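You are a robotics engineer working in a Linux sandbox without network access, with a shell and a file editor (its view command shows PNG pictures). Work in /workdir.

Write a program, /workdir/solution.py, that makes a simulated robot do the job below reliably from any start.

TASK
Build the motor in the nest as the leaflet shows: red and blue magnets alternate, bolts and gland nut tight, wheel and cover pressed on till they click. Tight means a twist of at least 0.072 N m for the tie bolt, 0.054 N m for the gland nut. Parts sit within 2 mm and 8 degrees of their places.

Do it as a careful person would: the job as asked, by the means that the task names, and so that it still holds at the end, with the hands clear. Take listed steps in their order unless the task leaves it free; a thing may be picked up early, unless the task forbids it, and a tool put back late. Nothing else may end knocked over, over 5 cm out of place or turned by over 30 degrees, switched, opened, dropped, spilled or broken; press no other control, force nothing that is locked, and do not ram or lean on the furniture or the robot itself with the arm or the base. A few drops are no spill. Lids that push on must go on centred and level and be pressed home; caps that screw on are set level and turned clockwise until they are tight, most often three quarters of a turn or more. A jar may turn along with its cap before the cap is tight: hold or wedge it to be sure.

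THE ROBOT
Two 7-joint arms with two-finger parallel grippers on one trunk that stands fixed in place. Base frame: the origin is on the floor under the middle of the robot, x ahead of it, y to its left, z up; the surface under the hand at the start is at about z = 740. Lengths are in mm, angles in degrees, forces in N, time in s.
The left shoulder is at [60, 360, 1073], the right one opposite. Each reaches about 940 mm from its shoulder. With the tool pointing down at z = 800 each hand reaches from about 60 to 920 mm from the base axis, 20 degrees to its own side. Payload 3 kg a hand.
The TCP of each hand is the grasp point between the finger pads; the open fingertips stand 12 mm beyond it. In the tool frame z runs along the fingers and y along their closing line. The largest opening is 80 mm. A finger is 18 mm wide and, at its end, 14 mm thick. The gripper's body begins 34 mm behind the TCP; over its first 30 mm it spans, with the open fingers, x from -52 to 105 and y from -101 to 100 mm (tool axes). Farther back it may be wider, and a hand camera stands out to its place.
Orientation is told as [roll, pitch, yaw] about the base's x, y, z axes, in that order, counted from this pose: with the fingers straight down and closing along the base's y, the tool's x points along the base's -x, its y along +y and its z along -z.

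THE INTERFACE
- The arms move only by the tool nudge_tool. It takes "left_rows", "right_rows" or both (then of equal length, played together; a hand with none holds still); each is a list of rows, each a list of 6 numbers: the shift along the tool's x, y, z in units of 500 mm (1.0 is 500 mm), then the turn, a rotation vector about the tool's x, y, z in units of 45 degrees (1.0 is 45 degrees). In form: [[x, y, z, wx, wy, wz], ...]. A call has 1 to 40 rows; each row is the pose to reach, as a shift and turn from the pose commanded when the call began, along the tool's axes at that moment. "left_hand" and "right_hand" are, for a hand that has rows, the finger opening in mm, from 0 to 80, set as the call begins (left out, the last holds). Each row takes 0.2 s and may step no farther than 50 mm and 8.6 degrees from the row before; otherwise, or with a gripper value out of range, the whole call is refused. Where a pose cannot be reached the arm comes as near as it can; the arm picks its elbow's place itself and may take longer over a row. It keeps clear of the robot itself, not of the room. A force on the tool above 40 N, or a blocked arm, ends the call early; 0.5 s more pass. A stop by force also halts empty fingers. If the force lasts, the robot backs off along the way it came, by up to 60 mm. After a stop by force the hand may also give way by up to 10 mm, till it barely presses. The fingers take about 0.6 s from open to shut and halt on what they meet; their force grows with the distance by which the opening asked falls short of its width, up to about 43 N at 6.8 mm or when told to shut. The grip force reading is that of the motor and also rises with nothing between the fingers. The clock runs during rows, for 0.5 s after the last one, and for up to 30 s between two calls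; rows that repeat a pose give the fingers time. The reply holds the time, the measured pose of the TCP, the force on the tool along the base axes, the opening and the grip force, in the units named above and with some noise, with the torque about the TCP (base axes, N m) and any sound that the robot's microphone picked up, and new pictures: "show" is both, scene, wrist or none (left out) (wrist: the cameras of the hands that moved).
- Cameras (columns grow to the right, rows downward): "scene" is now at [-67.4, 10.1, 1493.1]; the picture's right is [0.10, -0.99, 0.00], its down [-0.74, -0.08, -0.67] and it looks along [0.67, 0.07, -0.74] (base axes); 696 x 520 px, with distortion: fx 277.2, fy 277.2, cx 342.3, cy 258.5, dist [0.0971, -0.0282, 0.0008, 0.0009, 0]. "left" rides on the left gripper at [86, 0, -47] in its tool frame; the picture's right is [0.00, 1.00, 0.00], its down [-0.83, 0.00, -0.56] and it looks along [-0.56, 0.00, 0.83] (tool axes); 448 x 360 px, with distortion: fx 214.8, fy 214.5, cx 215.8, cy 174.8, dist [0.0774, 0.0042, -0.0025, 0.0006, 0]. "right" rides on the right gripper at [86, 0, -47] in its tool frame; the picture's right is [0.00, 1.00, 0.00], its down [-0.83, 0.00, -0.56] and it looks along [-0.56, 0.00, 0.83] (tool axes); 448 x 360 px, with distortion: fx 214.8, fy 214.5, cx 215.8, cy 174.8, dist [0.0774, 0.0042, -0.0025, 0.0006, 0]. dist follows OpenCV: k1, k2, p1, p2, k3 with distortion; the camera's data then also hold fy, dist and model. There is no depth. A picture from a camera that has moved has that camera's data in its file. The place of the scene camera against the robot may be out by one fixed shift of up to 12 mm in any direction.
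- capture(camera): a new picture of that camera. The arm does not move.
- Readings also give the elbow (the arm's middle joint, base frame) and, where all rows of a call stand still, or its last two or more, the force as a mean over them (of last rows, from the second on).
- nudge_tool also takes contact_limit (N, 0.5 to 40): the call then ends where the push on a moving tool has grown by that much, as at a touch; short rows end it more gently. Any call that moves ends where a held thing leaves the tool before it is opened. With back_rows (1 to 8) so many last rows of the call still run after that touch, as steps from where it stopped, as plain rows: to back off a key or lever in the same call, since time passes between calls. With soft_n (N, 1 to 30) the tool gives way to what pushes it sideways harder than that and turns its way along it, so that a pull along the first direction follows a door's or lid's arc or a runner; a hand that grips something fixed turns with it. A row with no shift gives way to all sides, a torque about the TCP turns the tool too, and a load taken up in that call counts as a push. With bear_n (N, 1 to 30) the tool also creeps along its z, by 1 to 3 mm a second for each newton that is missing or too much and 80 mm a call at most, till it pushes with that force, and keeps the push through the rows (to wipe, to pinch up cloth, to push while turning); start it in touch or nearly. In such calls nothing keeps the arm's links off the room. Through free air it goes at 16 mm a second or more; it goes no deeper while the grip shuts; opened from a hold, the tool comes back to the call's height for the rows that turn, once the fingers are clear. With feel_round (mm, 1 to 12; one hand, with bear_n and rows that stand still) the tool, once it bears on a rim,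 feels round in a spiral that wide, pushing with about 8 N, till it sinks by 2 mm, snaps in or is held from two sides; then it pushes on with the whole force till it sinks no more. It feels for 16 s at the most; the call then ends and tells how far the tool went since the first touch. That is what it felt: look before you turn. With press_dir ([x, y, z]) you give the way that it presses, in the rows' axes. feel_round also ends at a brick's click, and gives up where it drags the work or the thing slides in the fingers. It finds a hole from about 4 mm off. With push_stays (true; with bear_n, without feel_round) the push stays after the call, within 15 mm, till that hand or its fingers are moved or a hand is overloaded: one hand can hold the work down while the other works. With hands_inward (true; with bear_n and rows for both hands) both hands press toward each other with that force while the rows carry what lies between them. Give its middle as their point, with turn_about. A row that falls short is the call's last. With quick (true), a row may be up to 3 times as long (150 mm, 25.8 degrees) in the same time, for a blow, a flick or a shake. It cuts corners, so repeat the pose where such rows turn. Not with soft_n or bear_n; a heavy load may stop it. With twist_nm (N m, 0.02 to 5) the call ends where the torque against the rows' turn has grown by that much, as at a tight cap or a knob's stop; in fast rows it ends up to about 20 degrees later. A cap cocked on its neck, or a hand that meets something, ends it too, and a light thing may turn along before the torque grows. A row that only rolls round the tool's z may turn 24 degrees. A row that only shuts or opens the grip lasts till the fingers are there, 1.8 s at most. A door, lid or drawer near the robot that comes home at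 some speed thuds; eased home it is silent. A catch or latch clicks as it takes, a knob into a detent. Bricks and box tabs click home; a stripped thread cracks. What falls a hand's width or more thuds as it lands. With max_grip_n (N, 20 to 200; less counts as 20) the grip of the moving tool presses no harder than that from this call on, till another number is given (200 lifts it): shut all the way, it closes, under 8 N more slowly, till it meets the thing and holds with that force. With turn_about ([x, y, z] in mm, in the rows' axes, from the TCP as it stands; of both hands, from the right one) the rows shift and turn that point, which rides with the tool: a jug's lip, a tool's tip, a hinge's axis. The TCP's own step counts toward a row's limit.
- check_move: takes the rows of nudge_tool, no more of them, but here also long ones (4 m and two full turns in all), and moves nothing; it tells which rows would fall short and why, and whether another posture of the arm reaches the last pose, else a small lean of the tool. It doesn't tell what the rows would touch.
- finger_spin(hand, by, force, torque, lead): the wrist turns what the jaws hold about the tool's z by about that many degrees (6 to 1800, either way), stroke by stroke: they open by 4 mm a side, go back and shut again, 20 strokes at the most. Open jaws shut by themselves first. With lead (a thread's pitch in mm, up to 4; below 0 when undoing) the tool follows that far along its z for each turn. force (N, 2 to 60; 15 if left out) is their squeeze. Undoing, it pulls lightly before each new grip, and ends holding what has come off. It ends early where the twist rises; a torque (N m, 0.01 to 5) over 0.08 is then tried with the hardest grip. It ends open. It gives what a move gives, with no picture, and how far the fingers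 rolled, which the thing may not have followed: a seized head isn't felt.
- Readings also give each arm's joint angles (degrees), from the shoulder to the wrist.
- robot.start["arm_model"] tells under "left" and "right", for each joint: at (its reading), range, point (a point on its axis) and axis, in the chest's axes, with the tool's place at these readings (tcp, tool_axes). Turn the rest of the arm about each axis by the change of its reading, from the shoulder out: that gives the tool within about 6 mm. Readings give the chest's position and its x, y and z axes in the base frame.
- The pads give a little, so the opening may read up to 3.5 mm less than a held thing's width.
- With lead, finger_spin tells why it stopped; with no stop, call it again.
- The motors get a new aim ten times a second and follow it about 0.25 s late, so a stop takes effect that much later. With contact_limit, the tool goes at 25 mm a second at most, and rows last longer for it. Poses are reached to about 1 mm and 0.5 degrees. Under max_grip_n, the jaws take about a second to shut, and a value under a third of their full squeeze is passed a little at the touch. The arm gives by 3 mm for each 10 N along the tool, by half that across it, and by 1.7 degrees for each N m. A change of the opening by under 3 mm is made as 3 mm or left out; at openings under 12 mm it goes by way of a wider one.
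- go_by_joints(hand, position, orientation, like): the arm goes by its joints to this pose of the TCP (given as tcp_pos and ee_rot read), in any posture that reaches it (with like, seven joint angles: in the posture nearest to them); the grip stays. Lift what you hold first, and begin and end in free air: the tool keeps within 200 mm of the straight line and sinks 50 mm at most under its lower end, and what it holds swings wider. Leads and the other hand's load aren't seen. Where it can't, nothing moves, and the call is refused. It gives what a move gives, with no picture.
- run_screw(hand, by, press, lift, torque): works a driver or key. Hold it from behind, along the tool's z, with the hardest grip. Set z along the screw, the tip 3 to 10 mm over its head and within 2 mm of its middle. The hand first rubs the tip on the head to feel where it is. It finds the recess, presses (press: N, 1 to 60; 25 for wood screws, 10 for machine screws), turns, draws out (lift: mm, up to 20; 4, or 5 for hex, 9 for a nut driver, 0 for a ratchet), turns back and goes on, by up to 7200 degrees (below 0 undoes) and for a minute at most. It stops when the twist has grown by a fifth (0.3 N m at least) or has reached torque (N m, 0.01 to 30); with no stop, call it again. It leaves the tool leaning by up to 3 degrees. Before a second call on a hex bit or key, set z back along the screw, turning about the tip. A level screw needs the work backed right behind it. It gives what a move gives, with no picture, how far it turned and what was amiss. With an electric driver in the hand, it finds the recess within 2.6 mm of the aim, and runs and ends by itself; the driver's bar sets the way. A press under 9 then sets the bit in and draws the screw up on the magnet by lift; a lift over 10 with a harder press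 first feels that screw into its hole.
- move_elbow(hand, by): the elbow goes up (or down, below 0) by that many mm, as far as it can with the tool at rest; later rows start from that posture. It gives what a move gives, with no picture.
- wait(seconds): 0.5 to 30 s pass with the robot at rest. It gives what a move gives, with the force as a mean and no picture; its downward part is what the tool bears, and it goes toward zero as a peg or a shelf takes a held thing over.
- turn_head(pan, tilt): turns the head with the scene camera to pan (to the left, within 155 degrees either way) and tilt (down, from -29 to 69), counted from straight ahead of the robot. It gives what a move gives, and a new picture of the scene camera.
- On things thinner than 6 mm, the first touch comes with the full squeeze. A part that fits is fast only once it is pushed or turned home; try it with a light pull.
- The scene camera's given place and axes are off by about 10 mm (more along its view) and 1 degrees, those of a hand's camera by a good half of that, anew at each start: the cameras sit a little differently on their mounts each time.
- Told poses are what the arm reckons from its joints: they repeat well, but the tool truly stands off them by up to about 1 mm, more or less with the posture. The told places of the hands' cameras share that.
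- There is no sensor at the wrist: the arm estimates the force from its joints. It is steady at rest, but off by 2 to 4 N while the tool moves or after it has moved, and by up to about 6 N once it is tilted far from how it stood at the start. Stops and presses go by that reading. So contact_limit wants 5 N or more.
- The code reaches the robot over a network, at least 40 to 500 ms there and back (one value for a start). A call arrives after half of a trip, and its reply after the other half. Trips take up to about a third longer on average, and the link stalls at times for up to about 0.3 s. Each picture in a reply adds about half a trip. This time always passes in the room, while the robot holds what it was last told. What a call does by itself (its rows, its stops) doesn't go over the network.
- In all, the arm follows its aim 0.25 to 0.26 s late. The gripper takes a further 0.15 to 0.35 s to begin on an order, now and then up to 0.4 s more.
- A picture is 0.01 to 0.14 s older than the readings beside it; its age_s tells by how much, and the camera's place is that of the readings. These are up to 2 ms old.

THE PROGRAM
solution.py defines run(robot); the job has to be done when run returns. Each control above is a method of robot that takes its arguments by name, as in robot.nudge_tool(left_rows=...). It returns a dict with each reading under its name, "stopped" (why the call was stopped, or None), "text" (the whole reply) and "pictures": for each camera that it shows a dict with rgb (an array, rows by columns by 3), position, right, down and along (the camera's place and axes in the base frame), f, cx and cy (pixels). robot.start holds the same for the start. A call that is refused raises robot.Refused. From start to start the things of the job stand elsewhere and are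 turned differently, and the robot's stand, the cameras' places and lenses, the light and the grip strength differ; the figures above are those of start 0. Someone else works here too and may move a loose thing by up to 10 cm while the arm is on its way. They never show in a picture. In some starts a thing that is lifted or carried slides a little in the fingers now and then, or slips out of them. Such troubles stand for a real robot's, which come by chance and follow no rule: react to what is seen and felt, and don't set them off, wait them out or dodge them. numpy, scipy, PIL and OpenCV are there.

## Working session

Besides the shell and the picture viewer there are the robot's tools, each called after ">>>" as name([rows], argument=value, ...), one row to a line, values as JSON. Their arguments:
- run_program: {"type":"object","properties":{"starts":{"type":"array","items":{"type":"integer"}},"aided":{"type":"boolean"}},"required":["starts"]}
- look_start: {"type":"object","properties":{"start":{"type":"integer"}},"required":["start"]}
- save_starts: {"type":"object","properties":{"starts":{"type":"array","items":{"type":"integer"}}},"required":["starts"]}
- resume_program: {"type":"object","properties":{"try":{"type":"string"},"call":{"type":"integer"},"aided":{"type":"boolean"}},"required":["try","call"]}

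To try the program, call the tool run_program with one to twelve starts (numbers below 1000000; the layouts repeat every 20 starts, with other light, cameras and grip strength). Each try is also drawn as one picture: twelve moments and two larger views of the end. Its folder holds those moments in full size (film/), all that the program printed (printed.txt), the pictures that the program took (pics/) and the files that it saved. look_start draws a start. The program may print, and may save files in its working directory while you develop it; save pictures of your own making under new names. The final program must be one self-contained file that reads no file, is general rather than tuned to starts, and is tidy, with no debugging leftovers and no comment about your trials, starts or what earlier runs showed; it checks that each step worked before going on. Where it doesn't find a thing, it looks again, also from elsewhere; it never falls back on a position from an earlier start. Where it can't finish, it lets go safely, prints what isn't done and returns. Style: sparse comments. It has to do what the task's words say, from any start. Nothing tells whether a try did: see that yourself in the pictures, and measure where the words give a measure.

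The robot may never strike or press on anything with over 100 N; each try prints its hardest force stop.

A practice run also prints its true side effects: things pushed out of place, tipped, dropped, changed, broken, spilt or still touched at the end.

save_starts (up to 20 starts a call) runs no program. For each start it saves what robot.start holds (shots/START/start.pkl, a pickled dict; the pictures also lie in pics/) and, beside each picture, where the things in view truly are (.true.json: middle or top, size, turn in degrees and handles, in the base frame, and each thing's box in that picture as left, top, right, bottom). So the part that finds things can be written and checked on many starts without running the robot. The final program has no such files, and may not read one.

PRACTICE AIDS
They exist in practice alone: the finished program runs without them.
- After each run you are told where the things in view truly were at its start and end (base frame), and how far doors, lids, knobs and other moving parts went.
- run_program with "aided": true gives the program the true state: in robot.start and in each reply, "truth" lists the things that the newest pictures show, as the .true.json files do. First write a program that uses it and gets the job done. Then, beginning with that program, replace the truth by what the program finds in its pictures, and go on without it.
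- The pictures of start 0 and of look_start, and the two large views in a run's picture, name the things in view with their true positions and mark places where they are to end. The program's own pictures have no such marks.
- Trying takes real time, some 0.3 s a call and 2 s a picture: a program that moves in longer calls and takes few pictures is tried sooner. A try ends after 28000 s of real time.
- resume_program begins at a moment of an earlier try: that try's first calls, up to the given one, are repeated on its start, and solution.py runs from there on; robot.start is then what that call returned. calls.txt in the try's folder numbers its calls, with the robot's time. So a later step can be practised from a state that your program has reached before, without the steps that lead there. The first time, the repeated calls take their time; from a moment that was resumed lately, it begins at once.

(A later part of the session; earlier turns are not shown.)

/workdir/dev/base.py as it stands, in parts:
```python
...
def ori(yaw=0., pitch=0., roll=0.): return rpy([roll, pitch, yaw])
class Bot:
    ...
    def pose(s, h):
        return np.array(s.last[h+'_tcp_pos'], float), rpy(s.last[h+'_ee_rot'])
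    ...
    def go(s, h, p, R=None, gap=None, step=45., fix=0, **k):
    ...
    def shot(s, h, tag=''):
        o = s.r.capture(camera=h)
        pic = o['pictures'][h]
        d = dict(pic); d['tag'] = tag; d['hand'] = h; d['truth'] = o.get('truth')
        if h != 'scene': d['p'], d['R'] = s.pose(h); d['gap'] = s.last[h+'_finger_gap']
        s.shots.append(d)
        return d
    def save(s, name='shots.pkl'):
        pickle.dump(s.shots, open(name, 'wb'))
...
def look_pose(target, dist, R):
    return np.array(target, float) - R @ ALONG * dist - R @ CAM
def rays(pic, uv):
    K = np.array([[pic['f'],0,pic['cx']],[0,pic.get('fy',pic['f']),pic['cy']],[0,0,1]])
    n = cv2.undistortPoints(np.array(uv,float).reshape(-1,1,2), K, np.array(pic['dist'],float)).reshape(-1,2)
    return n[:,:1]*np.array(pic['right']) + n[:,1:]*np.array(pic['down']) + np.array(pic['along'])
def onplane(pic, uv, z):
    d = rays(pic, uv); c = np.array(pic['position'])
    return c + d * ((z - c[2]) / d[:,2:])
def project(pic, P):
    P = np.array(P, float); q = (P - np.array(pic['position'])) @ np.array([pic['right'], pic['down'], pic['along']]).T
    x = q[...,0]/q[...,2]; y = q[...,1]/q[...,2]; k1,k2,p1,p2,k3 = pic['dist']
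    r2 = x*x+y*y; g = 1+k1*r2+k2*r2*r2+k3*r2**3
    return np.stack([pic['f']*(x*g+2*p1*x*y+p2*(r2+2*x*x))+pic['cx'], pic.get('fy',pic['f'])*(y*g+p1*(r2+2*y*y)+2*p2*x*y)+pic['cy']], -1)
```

View /tmp/a.png

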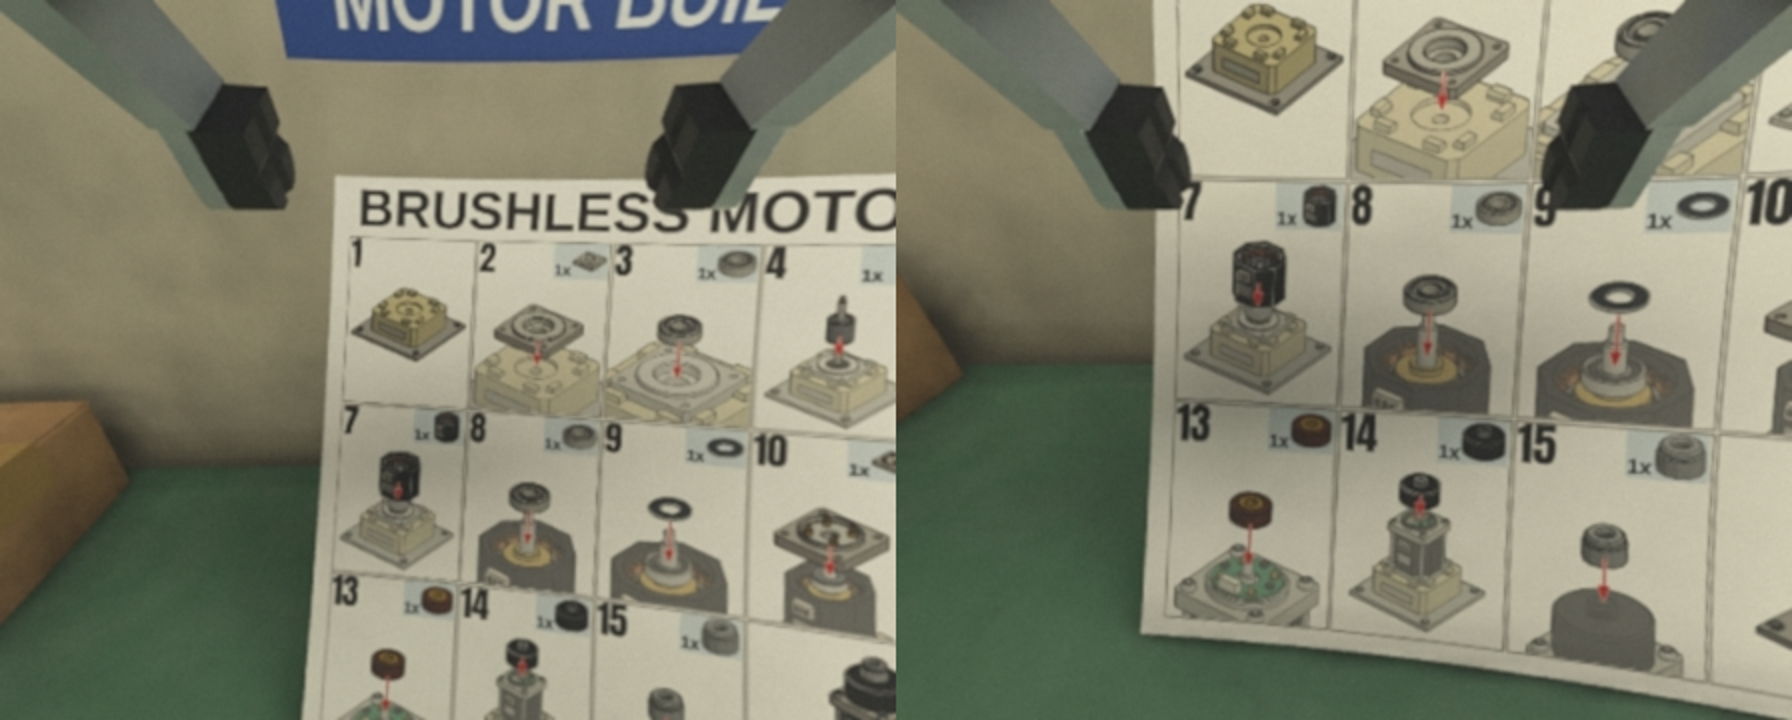

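```bash
cd /workdir/dev; python3 - <<'E'
from base import *
from PIL import Image
np.set_printoptions(precision=0,suppress=True)
S=pickle.load(open('../runs/003_start19/shots.pkl','rb'))
def tri(obs):
    A=np.zeros((3,3));b=np.zeros(3)
    for pic,uv in obs:
        d=rays(pic,[uv])[0];d/=np.linalg.norm(d);M=np.eye(3)-np.outer(d,d);A+=M;b+=M@pic['position']
    return np.linalg.solve(A,b)
g=lambda u,v:(447-u/2,359-v/2)
print(tri([(S[0],g(474,409)),(S[6],g(1348-896,180))]))
print(tri([(S[0],g(458,582)),(S[6],g(1338-896,402))]))
print(onplane(S[6],[g(1143-896,633)],742))
d=pickle.load(open('../shots/16/start.pkl','rb'))
sc=d['pictures']['scene']
Image.fromarray(sc['rgb'][90:330,180:540]).resize((1080,720),Image.BICUBIC).save('/tmp/a.png')
E
```

```text
[965.  59. 905.]
[919.  65. 834.]
[[886. 145. 742.]]
```

View /tmp/a.png

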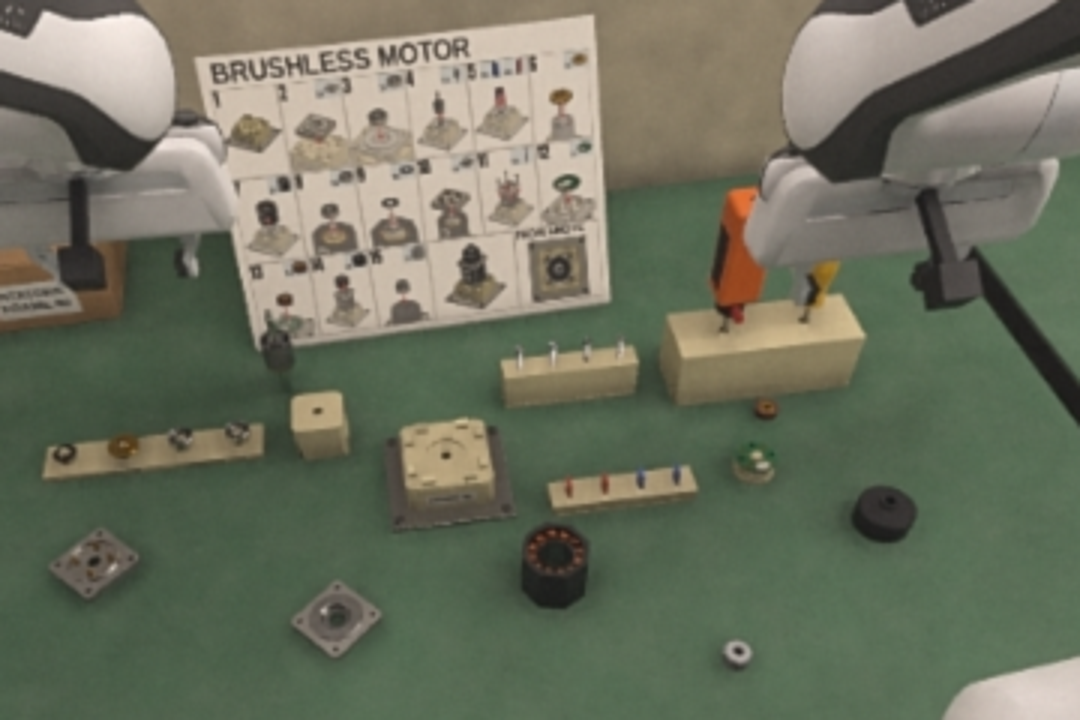

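```bash
cd /workdir/dev; python3 - <<'E'
from base import *
np.set_printoptions(precision=0,suppress=True)
d=pickle.load(open('../shots/16/start.pkl','rb'))
sc=d['pictures']['scene']
f=lambda u,v:(180+u/3,90+v/3)
for n,u,v,z in [('leaf bl',256,348,742),('leaf br',610,303,742),('nest',446,455,780),('block',318,411,790),('cover',884,500,762),('wheel',766,405,748),('nut',737,650,748),('drv foot',725,325,800),('ydrv foot',805,316,800),('hall',754,455,763),('flange',336,617,752),('stator',555,550,792)]:
    print(n,onplane(sc,[f(u,v)],z)[0])
E
cat > e1.py <<'E'
def run(robot):
    b = Bot(robot)
    b.go('left', [450,520,1100], ori())
    b.go('right', [600,-200,1050], ori())
    BL=np.array([775,150,742.]); BR=np.array([795,-270,742.]); up=np.array([0.545,0.03,0.838])
    for row,v in enumerate([228,145,60]):
        cols=[5,4,3,2]
        if row==1: cols=cols[::-1]
        for c in cols:
            R = ori(0, -20)
            p = look_pose(BL+(BR-BL)*(c+.5)/6+up*(v+10), 125, R)
            o=b.go('right', p, R)
            print(row,c,p.round(),b.pose('right')[0]); b.shot('right', f'leaf{row}_{c}')
            if o['stopped']: print(o['text'])
    print(o['text'])
    b.go('right', [600,-200,1050], ori())
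    b.save()
E
cat base.py e1.py > ../solution.py
```

```text
leaf bl [774. 139. 742.]
leaf br [ 798. -278.  742.]
nest [551. -56. 780.]
block [618.  67. 790.]
cover [ 452. -468.  762.]
wheel [ 603. -405.  748.]
nut [ 318. -286.  748.]
drv foot [ 677. -371.  800.]
ydrv foot [ 679. -459.  800.]
hall [ 524. -363.  763.]
flange [396.  61. 752.]
stator [ 414. -140.  792.]
```

>>> run_program(starts=[16])

```text
start 16: the program ran to its end; ended at 33 s after 27 calls; force stops 0; side effects: none; picture: runs/004_start16/film.png
truly, at the start (base frame, mm): front flange middle [412.0, 68.0, 747.0], turned -48.0 degrees; wound stator middle [430.0, -134.0, 766.0], turned 120.0 degrees; rear shield middle [508.0, 291.0, 752.0], turned -47.0 degrees; slotted rotor middle [725.0, 112.0, 797.0], turned 91.0 degrees; sealed bearing middle [650.0, 161.0, 761.0], turned -90.0 degrees; sealed bearing middle [650.0, 219.0, 761.0], turned -90.0 degrees; balance ring middle [650.0, 277.0, 761.0], turned -90.0 degrees; preload washer middle [650.0, 335.0, 758.0], turned -90.0 degrees; red magnet middle [520.0, -166.0, 759.0], turned -90.0 degrees; blue magnet middle [520.0, -238.0, 759.0], turned -90.0 degrees; red magnet middle [520.0, -202.0, 759.0], turned -90.0 degrees; blue magnet middle [520.0, -274.0, 759.0], turned -90.0 degrees; hall board middle [535.0, -360.0, 761.0], turned -90.0 degrees; tie bolt middle [675.0, -141.0, 779.0], turned -90.0 degrees; tie bolt middle [675.0, -177.0, 779.0], turned -90.0 degrees; tie bolt middle [675.0, -213.0, 779.0], turned -90.0 degrees
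truly, at the end (base frame, mm): front flange middle [412.0, 68.0, 747.0], turned -48.0 degrees; wound stator middle [430.0, -134.0, 766.0], turned 120.0 degrees; rear shield middle [508.0, 291.0, 752.0], turned -47.0 degrees; slotted rotor middle [725.0, 112.0, 797.0], turned 91.0 degrees; sealed bearing middle [650.0, 161.0, 761.0], turned -90.0 degrees; sealed bearing middle [650.0, 219.0, 761.0], turned -90.0 degrees; balance ring middle [650.0, 277.0, 761.0], turned -90.0 degrees; preload washer middle [650.0, 335.0, 758.0], turned -90.0 degrees; red magnet middle [520.0, -166.0, 759.0], turned -90.0 degrees; blue magnet middle [520.0, -238.0, 759.0], turned -90.0 degrees; red magnet middle [520.0, -202.0, 759.0], turned -90.0 degrees; blue magnet middle [520.0, -274.0, 759.0], turned -90.0 degrees; hall board middle [535.0, -360.0, 761.0], turned -90.0 degrees; tie bolt middle [675.0, -141.0, 779.0], turned -90.0 degrees; tie bolt middle [675.0, -177.0, 779.0], turned -90.0 degrees; tie bolt middle [675.0, -213.0, 779.0], turned -90.0 degrees
truly, parts that move: way bar (green end pushed in: it drives in; red: o slides from -5 (shut) to 5 (open) mm: 5 at the start, 5 to 5 on the way, 5 at the end
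0 5 [ 918. -228. 1000.] [ 916.6 -227.7  999.8]
0 4 [ 915. -158. 1000.] [ 916.5 -227.6 1000.2]
0 3 [ 912.  -88. 1000.] [ 914.8 -215.8 1000.5]
0 2 [ 908.  -18. 1000.] [ 913.3 -205.9  999.7]
1 2 [863. -20. 930.] [866.4 -39.6 936.6]
1 3 [867. -90. 930.] [866.6 -90.8 930.5]
1 4 [ 870. -160.  930.] [ 870.6 -159.   930.9]
1 5 [ 873. -230.  930.] [ 872.4 -230.7  929.2]
2 5 [ 827. -233.  859.] [ 826.8 -233.4  859.9]
2 4 [ 824. -163.  859.] [ 824.1 -164.1  858.6]
2 3 [820. -93. 859.] [820.1 -93.  859. ]
2 2 [817. -23. 859.] [816.  -22.3 859.3]
t: 29.6
left_tcp_pos: [451.0, 519.1, 1099.9]
left_ee_rot: [0.0, 0.0, 0.0]
left_contact_force: [0.1, 0.0, -0.5]
left_moment: [-0.02, -0.17, -0.17]
left_finger_gap: 79.9
left_grip_force: 0.1
left_joint angles: [-6.5, -23.9, -14.2, 138.3, -6.3, 65.1, -16.9]
left_elbow: [3.0, 374.0, 1394.2]
right_tcp_pos: [816.0, -22.3, 859.3]
right_ee_rot: [-0.1, -20.1, 0.4]
right_contact_force: [1.3, 0.2, -1.3]
right_moment: [-0.04, 0.18, 0.02]
right_finger_gap: 79.9
right_grip_force: 0.1
right_joint angles: [30.3, 59.0, -8.1, 64.2, -3.3, 39.1, 29.1]
right_elbow: [336.0, -212.0, 1166.0]
right joints allow a turn about the tool's z of: [100.0, -260.0]
chest position: [-0.0, -0.0, 1073.1]
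chest axes: [[1.0, 0.0, 0.0], [0.0, 1.0, 0.0001], [0.0, -0.0001, 1.0]]
head pan, tilt: [-7.7, 51.6]
```

```bash
cd /workdir; python3 - <<'E'
import pickle
from PIL import Image
S=pickle.load(open('runs/004_start16/shots.pkl','rb'))
W=Image.new('RGB',(448*2,360*2))
for i,k in enumerate([0,6,7,9]): W.paste(Image.fromarray(S[k]['rgb'][::-1,::-1]),((i%2)*448,i//2*360))
W.resize((448*4,1440),Image.BICUBIC).save('/tmp/a.png')
E
```

```text
(no output)
```

View /tmp/a.png

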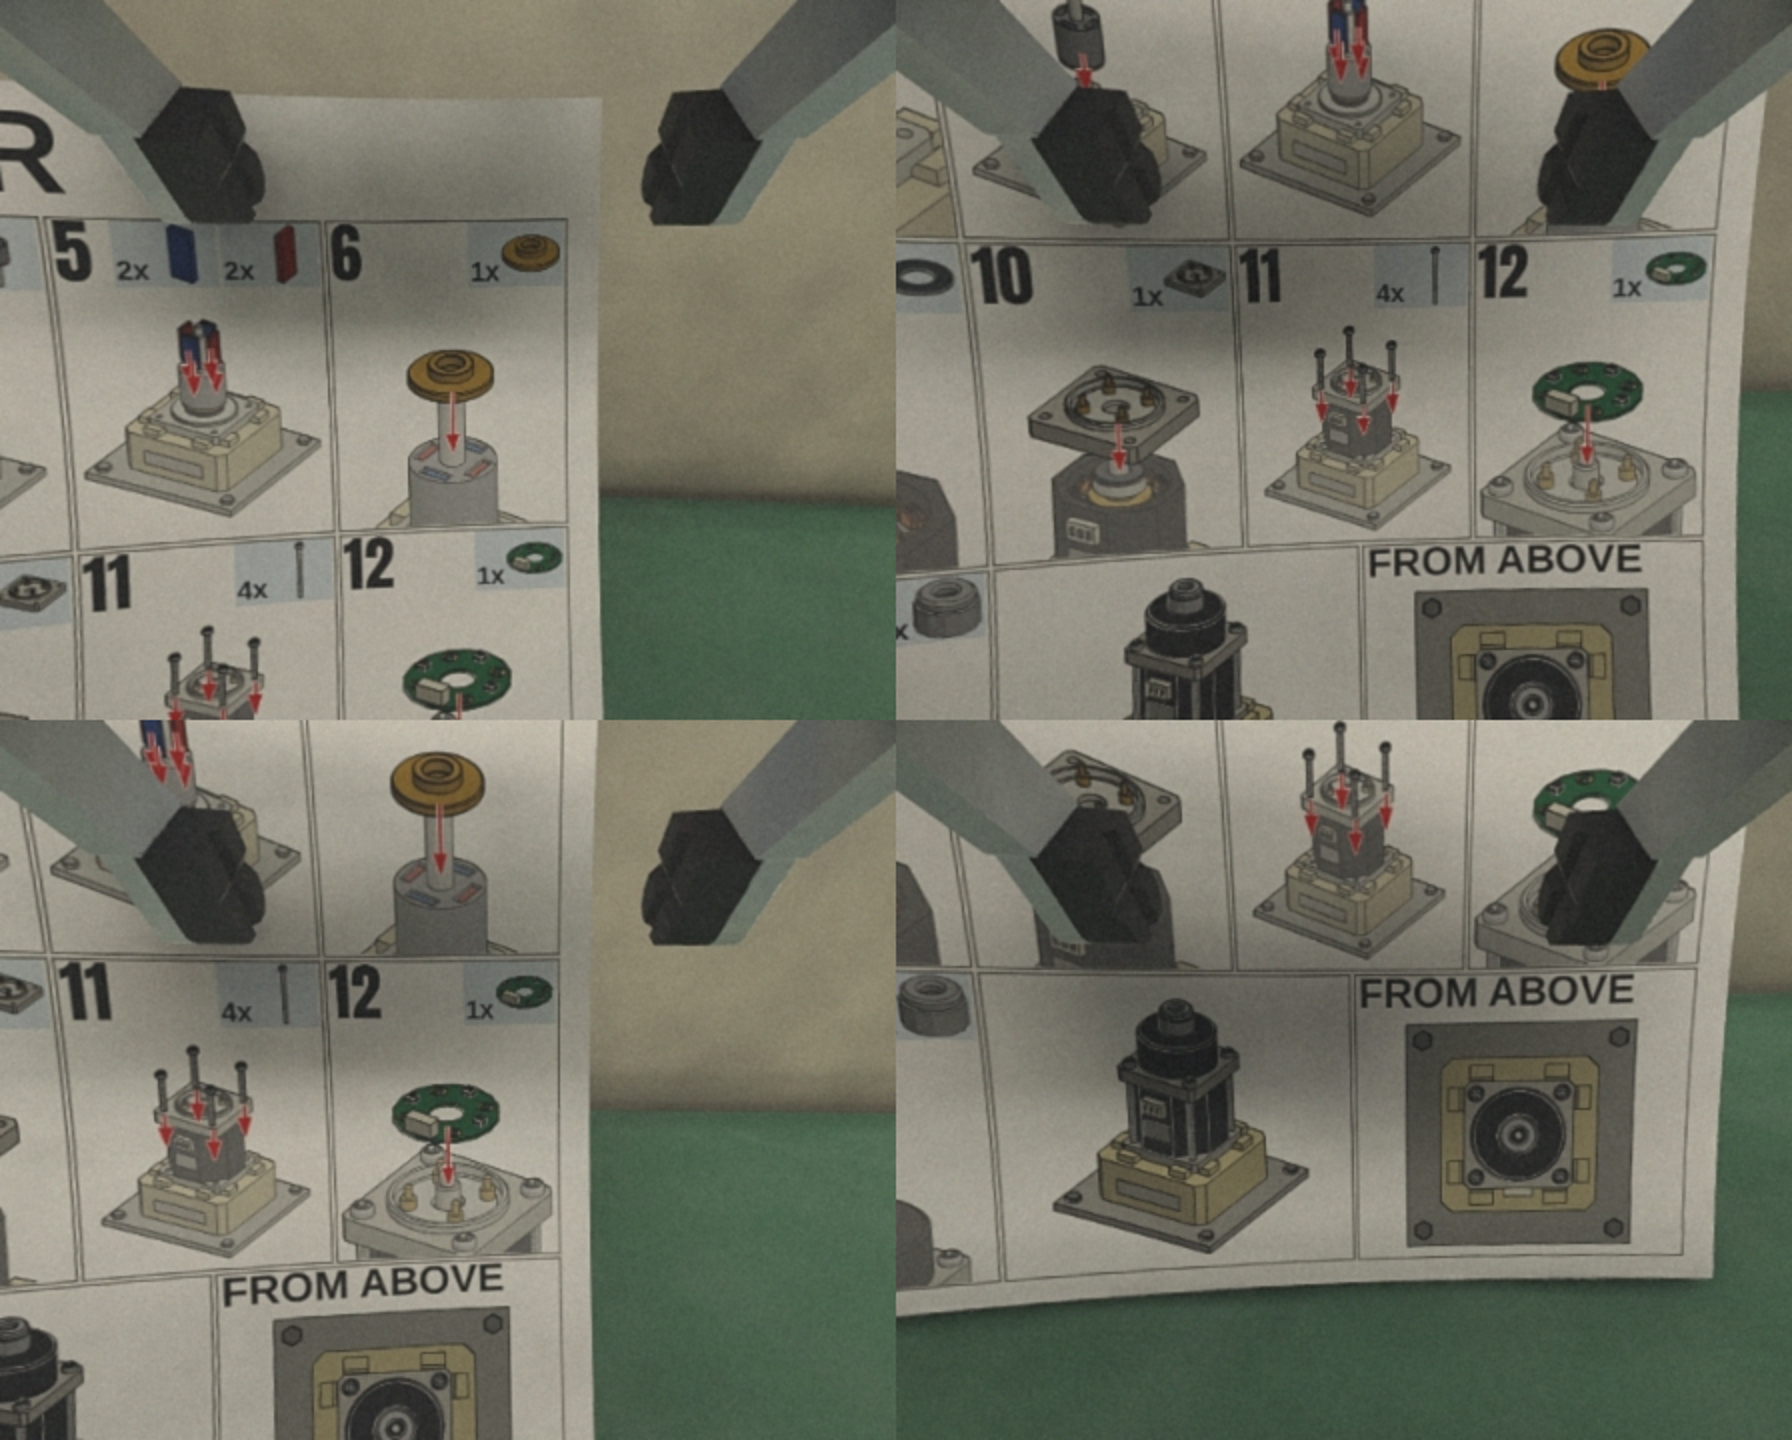

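```bash
cd /workdir/dev
cat > e1.py <<'E'
def run(robot):
    b = Bot(robot)
    def views(h, name, c, vs, d=125):
        for yaw,pitch in vs:
            R = ori(yaw,pitch)
            p = look_pose(c, d, R)
            q = b.pose(h)[0]
            if np.linalg.norm(q[:2]-p[:2])>100:
                b.go(h,[*q[:2],max(q[2],930)]); b.go(h,[*p[:2],max(p[2],930)],R)
            b.go(h,p,R); s=b.shot(h,name); s['c']=c
            e=np.linalg.norm(s['p']-p)
            if e>3: print(name,yaw,pitch,'short',e)
    b.go('right',[450,-520,1100],ori())
    V=[(0,30),(0,0),(0,-28),(-70,-28)]
    views('left','nest',[560,-50,785],V+[(-60,10),(40,10),(-90,30)],150)
    views('left','flange',[412,68,752],V)
    views('left','shield',[508,291,758],V)
    views('left','washer',[650,335,760],V)
    views('left','ring',[650,277,762],V)
    views('left','bearing',[650,219,762],V)
    views('left','block',[630,75,800],[(0,10),(0,-10)],150)
    views('left','rotor',[725,112,820],[(0,20),(0,0),(0,-35),(-50,-35)],150)
    b.go('left',[600,200,1000],ori()); b.go('left',[450,520,1100],ori())
    V=[(0,30),(0,0),(0,-28),(70,-28)]
    views('right','stator',[430,-134,785],V+[(120,-28),(-40,-28)],130)
    views('right','magnets',[520,-202,770],V)
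    views('right','bolts',[675,-177,810],V[1:3],130)
    views('right','hall',[535,-360,762],V)
    views('right','cover',[465,-468,760],V)
    views('right','nut',[330,-286,748],V)
    views('right','wheel',[612,-405,748],[(0,-20),(0,-30)],190)
    b.go('right',[500,-400,1050],ori())
    views('right','drv',[680,-400,870],[(0,-45),(35,-45),(-35,-45)],250)
    b.go('right',[550,-400,1050],ori())
    views('right','drvtop',[680,-400,960],[(0,0),(0,30)],140)
    b.save()
E
cat base.py e1.py > ../solution.py
```

```text
(no output)
```

>>> run_program(starts=[16], aided=true)

```text
start 16: the program ran to its end; ended at 259 s after 169 calls; force stops 1, the hardest at 52 N; side effects: bm tools power was pushed out of place; picture: runs/005_start16/film.png
truly, at the start (base frame, mm): front flange middle [412.0, 68.0, 747.0], turned -48.0 degrees; wound stator middle [430.0, -134.0, 766.0], turned 120.0 degrees; rear shield middle [508.0, 291.0, 752.0], turned -47.0 degrees; slotted rotor middle [725.0, 112.0, 797.0], turned 91.0 degrees; sealed bearing middle [650.0, 161.0, 761.0], turned -90.0 degrees; sealed bearing middle [650.0, 219.0, 761.0], turned -90.0 degrees; balance ring middle [650.0, 277.0, 761.0], turned -90.0 degrees; preload washer middle [650.0, 335.0, 758.0], turned -90.0 degrees; red magnet middle [520.0, -166.0, 759.0], turned -90.0 degrees; blue magnet middle [520.0, -238.0, 759.0], turned -90.0 degrees; red magnet middle [520.0, -202.0, 759.0], turned -90.0 degrees; blue magnet middle [520.0, -274.0, 759.0], turned -90.0 degrees; hall board middle [535.0, -360.0, 761.0], turned -90.0 degrees; tie bolt middle [675.0, -141.0, 779.0], turned -90.0 degrees; tie bolt middle [675.0, -177.0, 779.0], turned -90.0 degrees; tie bolt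 middle [675.0, -213.0, 779.0], turned -90.0 degrees
truly, at the end (base frame, mm): front flange middle [412.0, 68.0, 747.0], turned -48.0 degrees; wound stator middle [430.0, -134.0, 766.0], turned 120.0 degrees; rear shield middle [508.0, 291.0, 752.0], turned -47.0 degrees; slotted rotor middle [725.0, 112.0, 797.0], turned 91.0 degrees; sealed bearing middle [650.0, 161.0, 761.0], turned -90.0 degrees; sealed bearing middle [650.0, 219.0, 761.0], turned -90.0 degrees; balance ring middle [650.0, 277.0, 761.0], turned -90.0 degrees; preload washer middle [650.0, 335.0, 758.0], turned -90.0 degrees; red magnet middle [520.0, -166.0, 759.0], turned -90.0 degrees; blue magnet middle [520.0, -238.0, 759.0], turned -90.0 degrees; red magnet middle [520.0, -202.0, 759.0], turned -90.0 degrees; blue magnet middle [520.0, -274.0, 759.0], turned -90.0 degrees; hall board middle [535.0, -360.0, 761.0], turned -90.0 degrees; tie bolt middle [675.0, -141.0, 779.0], turned -90.0 degrees; tie bolt middle [675.0, -177.0, 779.0], turned -90.0 degrees; tie bolt middle [675.0, -213.0, 779.0], turned -90.0 degrees
shield 0 30 short 245.20963648101244
shield 0 0 short 187.28965034138963
washer 0 30 short 209.15777347068416
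washer 0 0 short 138.30579570285548
stopped stopped in row 6 (left hand): the arm was blocked (forearm on something outside); the commanded pose is now the measured one
washer -70 -28 short 7.806046329716691
stopped stopped in row 2 (left hand): the arm was blocked (forearm on something outside); the commanded pose is now the measured one
ring 0 30 short 79.60607394256532
stopped stopped in row 8 (left hand): the arm was blocked (forearm on something outside); the commanded pose is now the measured one
ring -70 -28 short 6.794704872505471
stopped stopped in row 9 (left hand): the arm was blocked; the commanded pose is now the measured one
bearing -70 -28 short 11.0964831263321
stopped stopped in row 3 (left hand): the arm was blocked; the commanded pose is now the measured one
stopped stopped in row 7 (left hand): the arm was blocked; the commanded pose is now the measured one
stopped stopped in row 2 (left hand): the arm was blocked (forearm on something outside); the commanded pose is now the measured one
stator 70 -28 short 20.444698672001113
magnets 0 30 short 140.59509403214
magnets 0 0 short 73.82671010548961
stopped stopped in row 2 (right hand): the force on the tool passed its limit at 52 N (the readings are from after the stop); the commanded pose is now the measured one
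hall 0 30 short 122.44456165351835
nut 0 -28 short 7.615037097982174
nut 70 -28 short 12.169017936879355
```

```bash
cd /workdir/dev; cat > sheet.py <<'E'
import sys,pickle
from base import *
from PIL import Image, ImageDraw
def sheet(S, idx, half=90, scale=2, cols=4, out='/tmp/a.png', gain=1.0):
    n=len(idx); w=2*half*scale
    W=Image.new('RGB',(w*min(cols,n),w*((n+cols-1)//cols)))
    for i,k in enumerate(idx):
        s=S[k]; u,v=project(s,s['c']) if 'c' in s else (224,180)
        im=Image.fromarray(np.clip(s['rgb']*gain,0,255).astype('uint8')).crop((int(u-half),int(v-half),int(u+half),int(v+half))).resize((w,w),Image.BICUBIC).rotate(180)
        ImageDraw.Draw(im).text((4,4),f"{k} {s['tag']}",fill=(255,255,0))
        W.paste(im,((i%cols)*w,i//cols*w))
    W.save(out)
E
python3 - <<'E'
from sheet import *
S=pickle.load(open('../runs/005_start16/shots.pkl','rb'))
print([(i,s['tag']) for i,s in enumerate(S)])
seen={}
for s in S:
    for t in s['truth'] or []:
        seen.setdefault((t['name'],tuple(t['centre'])),t)
for t in list(seen.values()): print({k:v for k,v in t.items() if k!='box'})
sheet(S,[0,1,2,3,7,8,9,10,13,14,17,21,23,24,25,20],half=100,gain=1.3)
E
```

```text
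[(0, 'nest'), (1, 'nest'), (2, 'nest'), (3, 'nest'), (4, 'nest'), (5, 'nest'), (6, 'nest'), (7, 'flange'), (8, 'flange'), (9, 'flange'), (10, 'flange'), (11, 'shield'), (12, 'shield'), (13, 'shield'), (14, 'shield'), (15, 'washer'), (16, 'washer'), (17, 'washer'), (18, 'washer'), (19, 'ring'), (20, 'ring'), (21, 'ring'), (22, 'ring'), (23, 'bearing'), (24, 'bearing'), (25, 'bearing'), (26, 'bearing'), (27, 'block'), (28, 'block'), (29, 'rotor'), (30, 'rotor'), (31, 'rotor'), (32, 'rotor'), (33, 'stator'), (34, 'stator'), (35, 'stator'), (36, 'stator'), (37, 'stator'), (38, 'stator'), (39, 'magnets'), (40, 'magnets'), (41, 'magnets'), (42, 'magnets'), (43, 'bolts'), (44, 'bolts'), (45, 'hall'), (46, 'hall'), (47, 'hall'), (48, 'hall'), (49, 'cover'), (50, 'cover'), (51, 'cover'), (52, 'cover'), (53, 'nut'), (54, 'nut'), (55, 'nut'), (56, 'nut'), (57, 'wheel'), (58, 'wheel'), (59, 'drv'), (60, 'drv'), (61, 'drv'), (62, 'drvtop'), (63, 'drvtop')]
{'name': 'front flange', 'centre': [412.0, 68.0, 747.0], 'size': [60.0, 60.0, 14.0], 'yaw': -48.0, 'tilt': 0, 'foot_top_z': [740.0, 753.0]}
{'name': 'wound stator', 'centre': [430.0, -134.0, 766.0], 'size': [60.0, 64.0, 52.0], 'yaw': 120.0, 'tilt': 0, 'foot_top_z': [740.0, 792.0]}
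{'name': 'rear shield', 'centre': [508.0, 291.0, 752.0], 'size': [60.0, 60.0, 24.0], 'yaw': -47.0, 'tilt': 0, 'foot_top_z': [740.0, 763.0]}
{'name': 'slotted rotor', 'centre': [725.0, 112.0, 797.0], 'size': [33.0, 33.0, 115.0], 'yaw': 91.0, 'tilt': 0, 'foot_top_z': [740.0, 855.0]}
{'name': 'sealed bearing', 'centre': [650.0, 161.0, 761.0], 'size': [26.0, 26.0, 8.0], 'yaw': -90.0, 'tilt': 0, 'foot_top_z': [757.0, 765.0]}
{'name': 'sealed bearing', 'centre': [650.0, 219.0, 761.0], 'size': [26.0, 26.0, 8.0], 'yaw': -90.0, 'tilt': 0, 'foot_top_z': [757.0, 765.0]}
{'name': 'balance ring', 'centre': [650.0, 277.0, 761.0], 'size': [32.0, 32.0, 8.0], 'yaw': -90.0, 'tilt': 0, 'foot_top_z': [757.0, 765.0]}
{'name': 'preload washer', 'centre': [650.0, 335.0, 758.0], 'size': [24.0, 23.0, 2.0], 'yaw': -90.0, 'tilt': 0, 'foot_top_z': [757.0, 759.0]}
{'name': 'red magnet', 'centre': [520.0, -166.0, 759.0], 'size': [4.0, 12.0, 30.0], 'yaw': -90.0, 'tilt': 0, 'foot_top_z': [744.0, 773.0]}
{'name': 'blue magnet', 'centre': [520.0, -238.0, 759.0], 'size': [4.0, 12.0, 30.0], 'yaw': -90.0, 'tilt': 0, 'foot_top_z': [744.0, 773.0]}
{'name': 'red magnet', 'centre': [520.0, -202.0, 759.0], 'size': [4.0, 12.0, 30.0], 'yaw': -90.0, 'tilt': 0, 'foot_top_z': [744.0, 773.0]}
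{'name': 'blue magnet', 'centre': [520.0, -274.0, 759.0], 'size': [4.0, 12.0, 30.0], 'yaw': -90.0, 'tilt': 0, 'foot_top_z': [744.0, 773.0]}
{'name': 'hall board', 'centre': [535.0, -360.0, 761.0], 'size': [41.0, 41.0, 8.0], 'yaw': -90.0, 'tilt': 0, 'foot_top_z': [757.0, 765.0]}
{'name': 'tie bolt', 'centre': [675.0, -141.0, 779.0], 'size': [9.0, 9.0, 70.0], 'yaw': -90.0, 'tilt': 0, 'foot_top_z': [744.0, 814.0]}
{'name': 'tie bolt', 'centre': [675.0, -177.0, 779.0], 'size': [9.0, 9.0, 70.0], 'yaw': -90.0, 'tilt': 0, 'foot_top_z': [744.0, 814.0]}
{'name': 'tie bolt', 'centre': [675.0, -213.0, 779.0], 'size': [9.0, 9.0, 70.0], 'yaw': -90.0, 'tilt': 0, 'foot_top_z': [744.0, 814.0]}
{'name': 'tie bolt', 'centre': [675.0, -249.0, 779.0], 'size': [9.0, 9.0, 70.0], 'yaw': -90.0, 'tilt': 0, 'foot_top_z': [744.0, 814.0]}
{'name': 'encoder wheel', 'centre': [610.0, -397.0, 745.0], 'size': [24.0, 24.0, 10.0], 'yaw': 138.0, 'tilt': 0, 'foot_top_z': [740.0, 750.0]}
{'name': 'encoder cover', 'centre': [451.0, -458.0, 756.0], 'size': [53.0, 53.0, 32.0], 'yaw': 88.0, 'tilt': 0, 'foot_top_z': [740.0, 772.0]}
{'name': 'gland nut', 'centre': [323.0, -277.0, 748.0], 'size': [24.0, 24.0, 16.0], 'yaw': 49.0, 'tilt': 0, 'foot_top_z': [740.0, 756.0]}
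{'name': 'encoder cover', 'centre': [482.0, -417.0, 756.0], 'size': [53.0, 53.0, 32.0], 'yaw': 88.0, 'tilt': 0, 'foot_top_z': [740.0, 772.0]}
```

View /tmp/a.png

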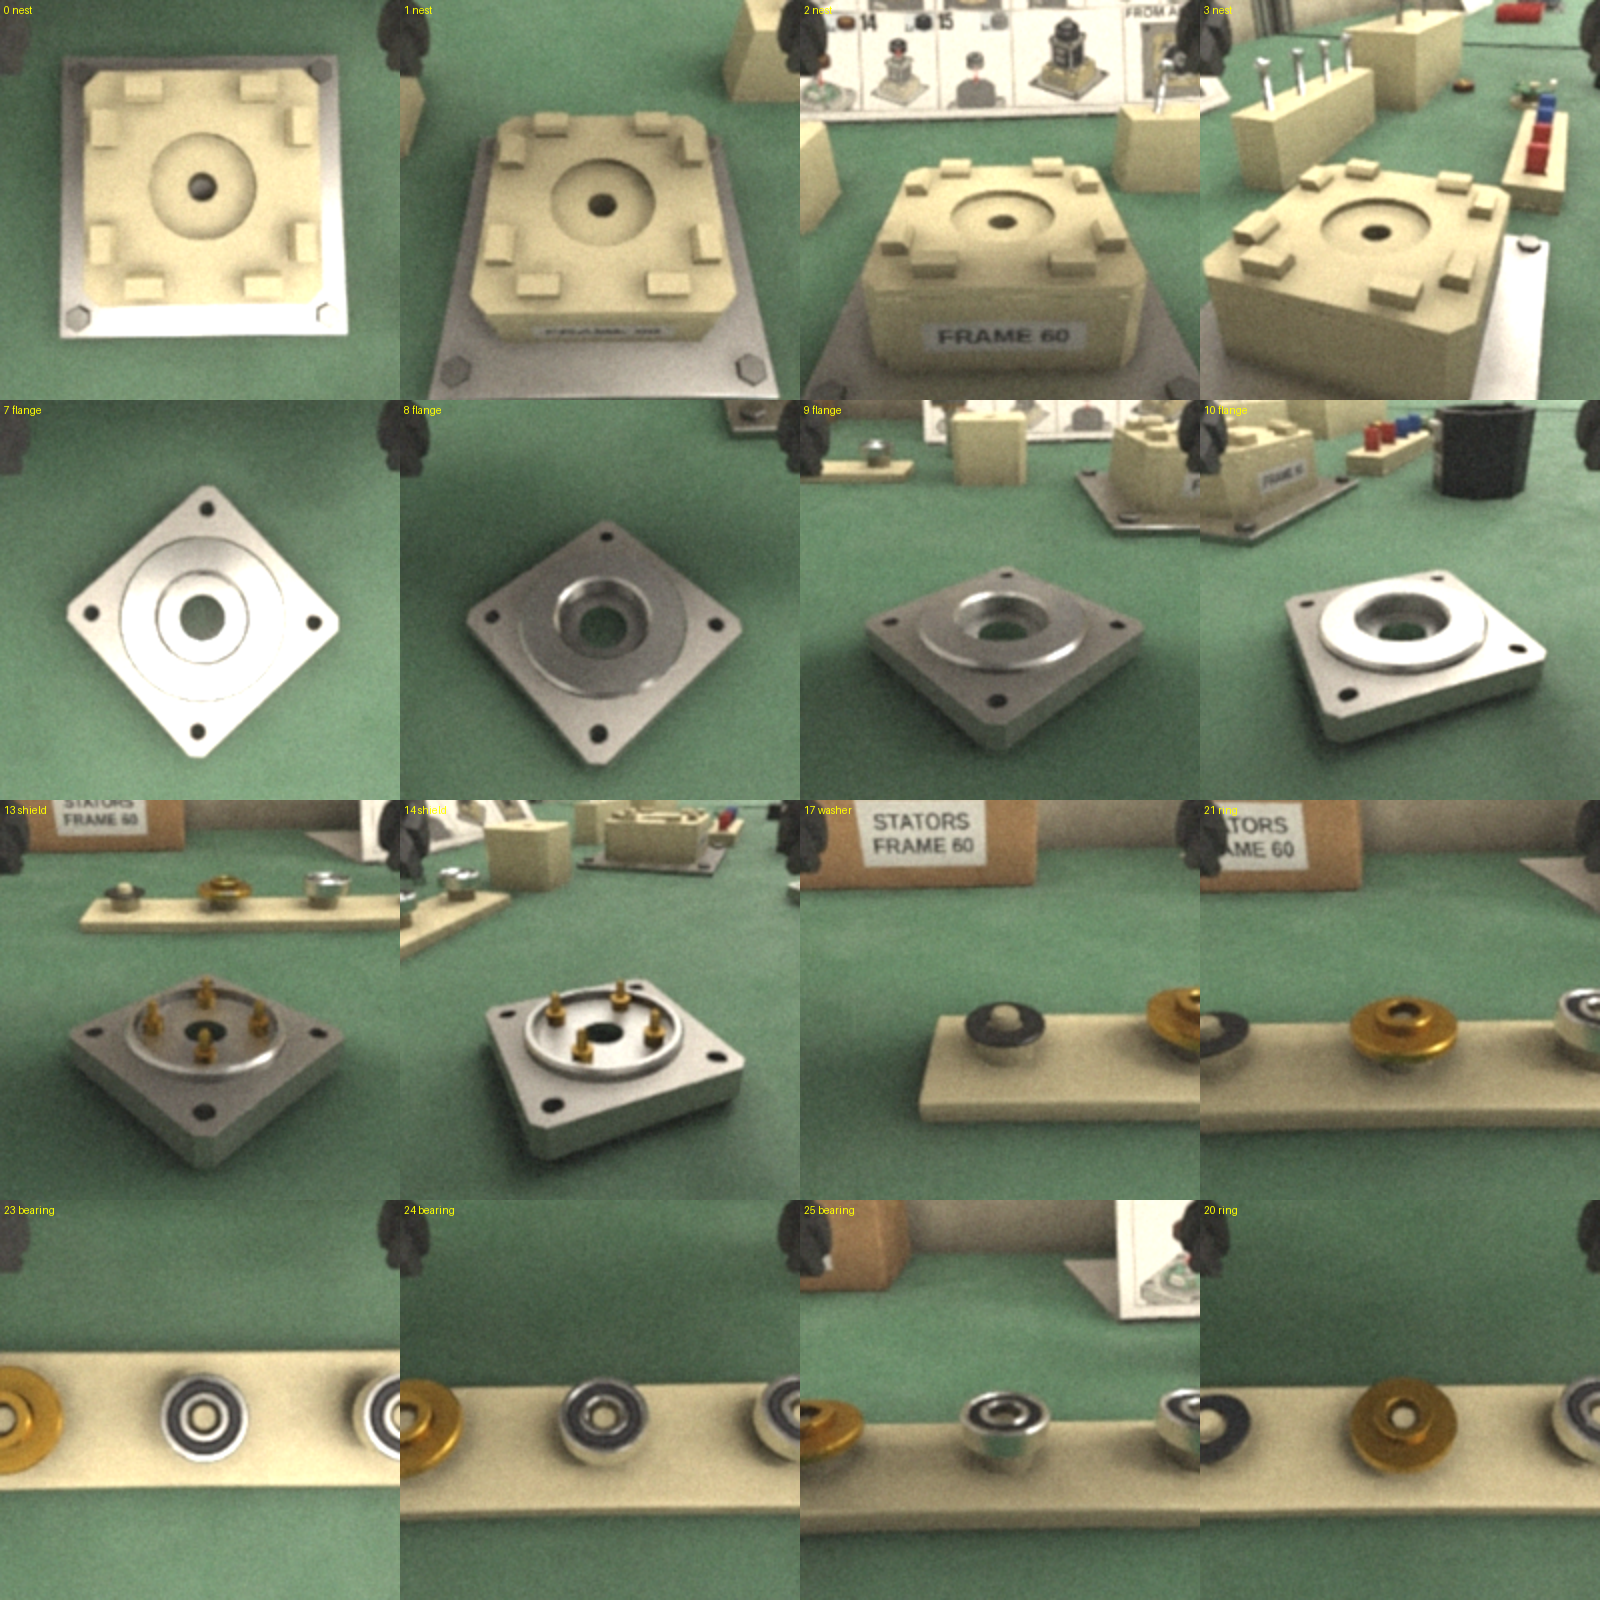

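```bash
cd /workdir/dev; python3 - <<'E'
from sheet import *
S=pickle.load(open('../runs/005_start16/shots.pkl','rb'))
sheet(S,[29,30,31,32,33,34,35,37,41,44,46,47,49,51,53,55],half=100,gain=1.4)
W=Image.new('RGB',(448*3,360*2))
for i,k in enumerate([59,60,61,62,57,28]): W.paste(Image.fromarray(np.clip(S[k]['rgb'][::-1,::-1]*1.3,0,255).astype('uint8')),((i%3)*448,i//3*360))
W.save('/tmp/b.png')
E
```

```text
(no output)
```

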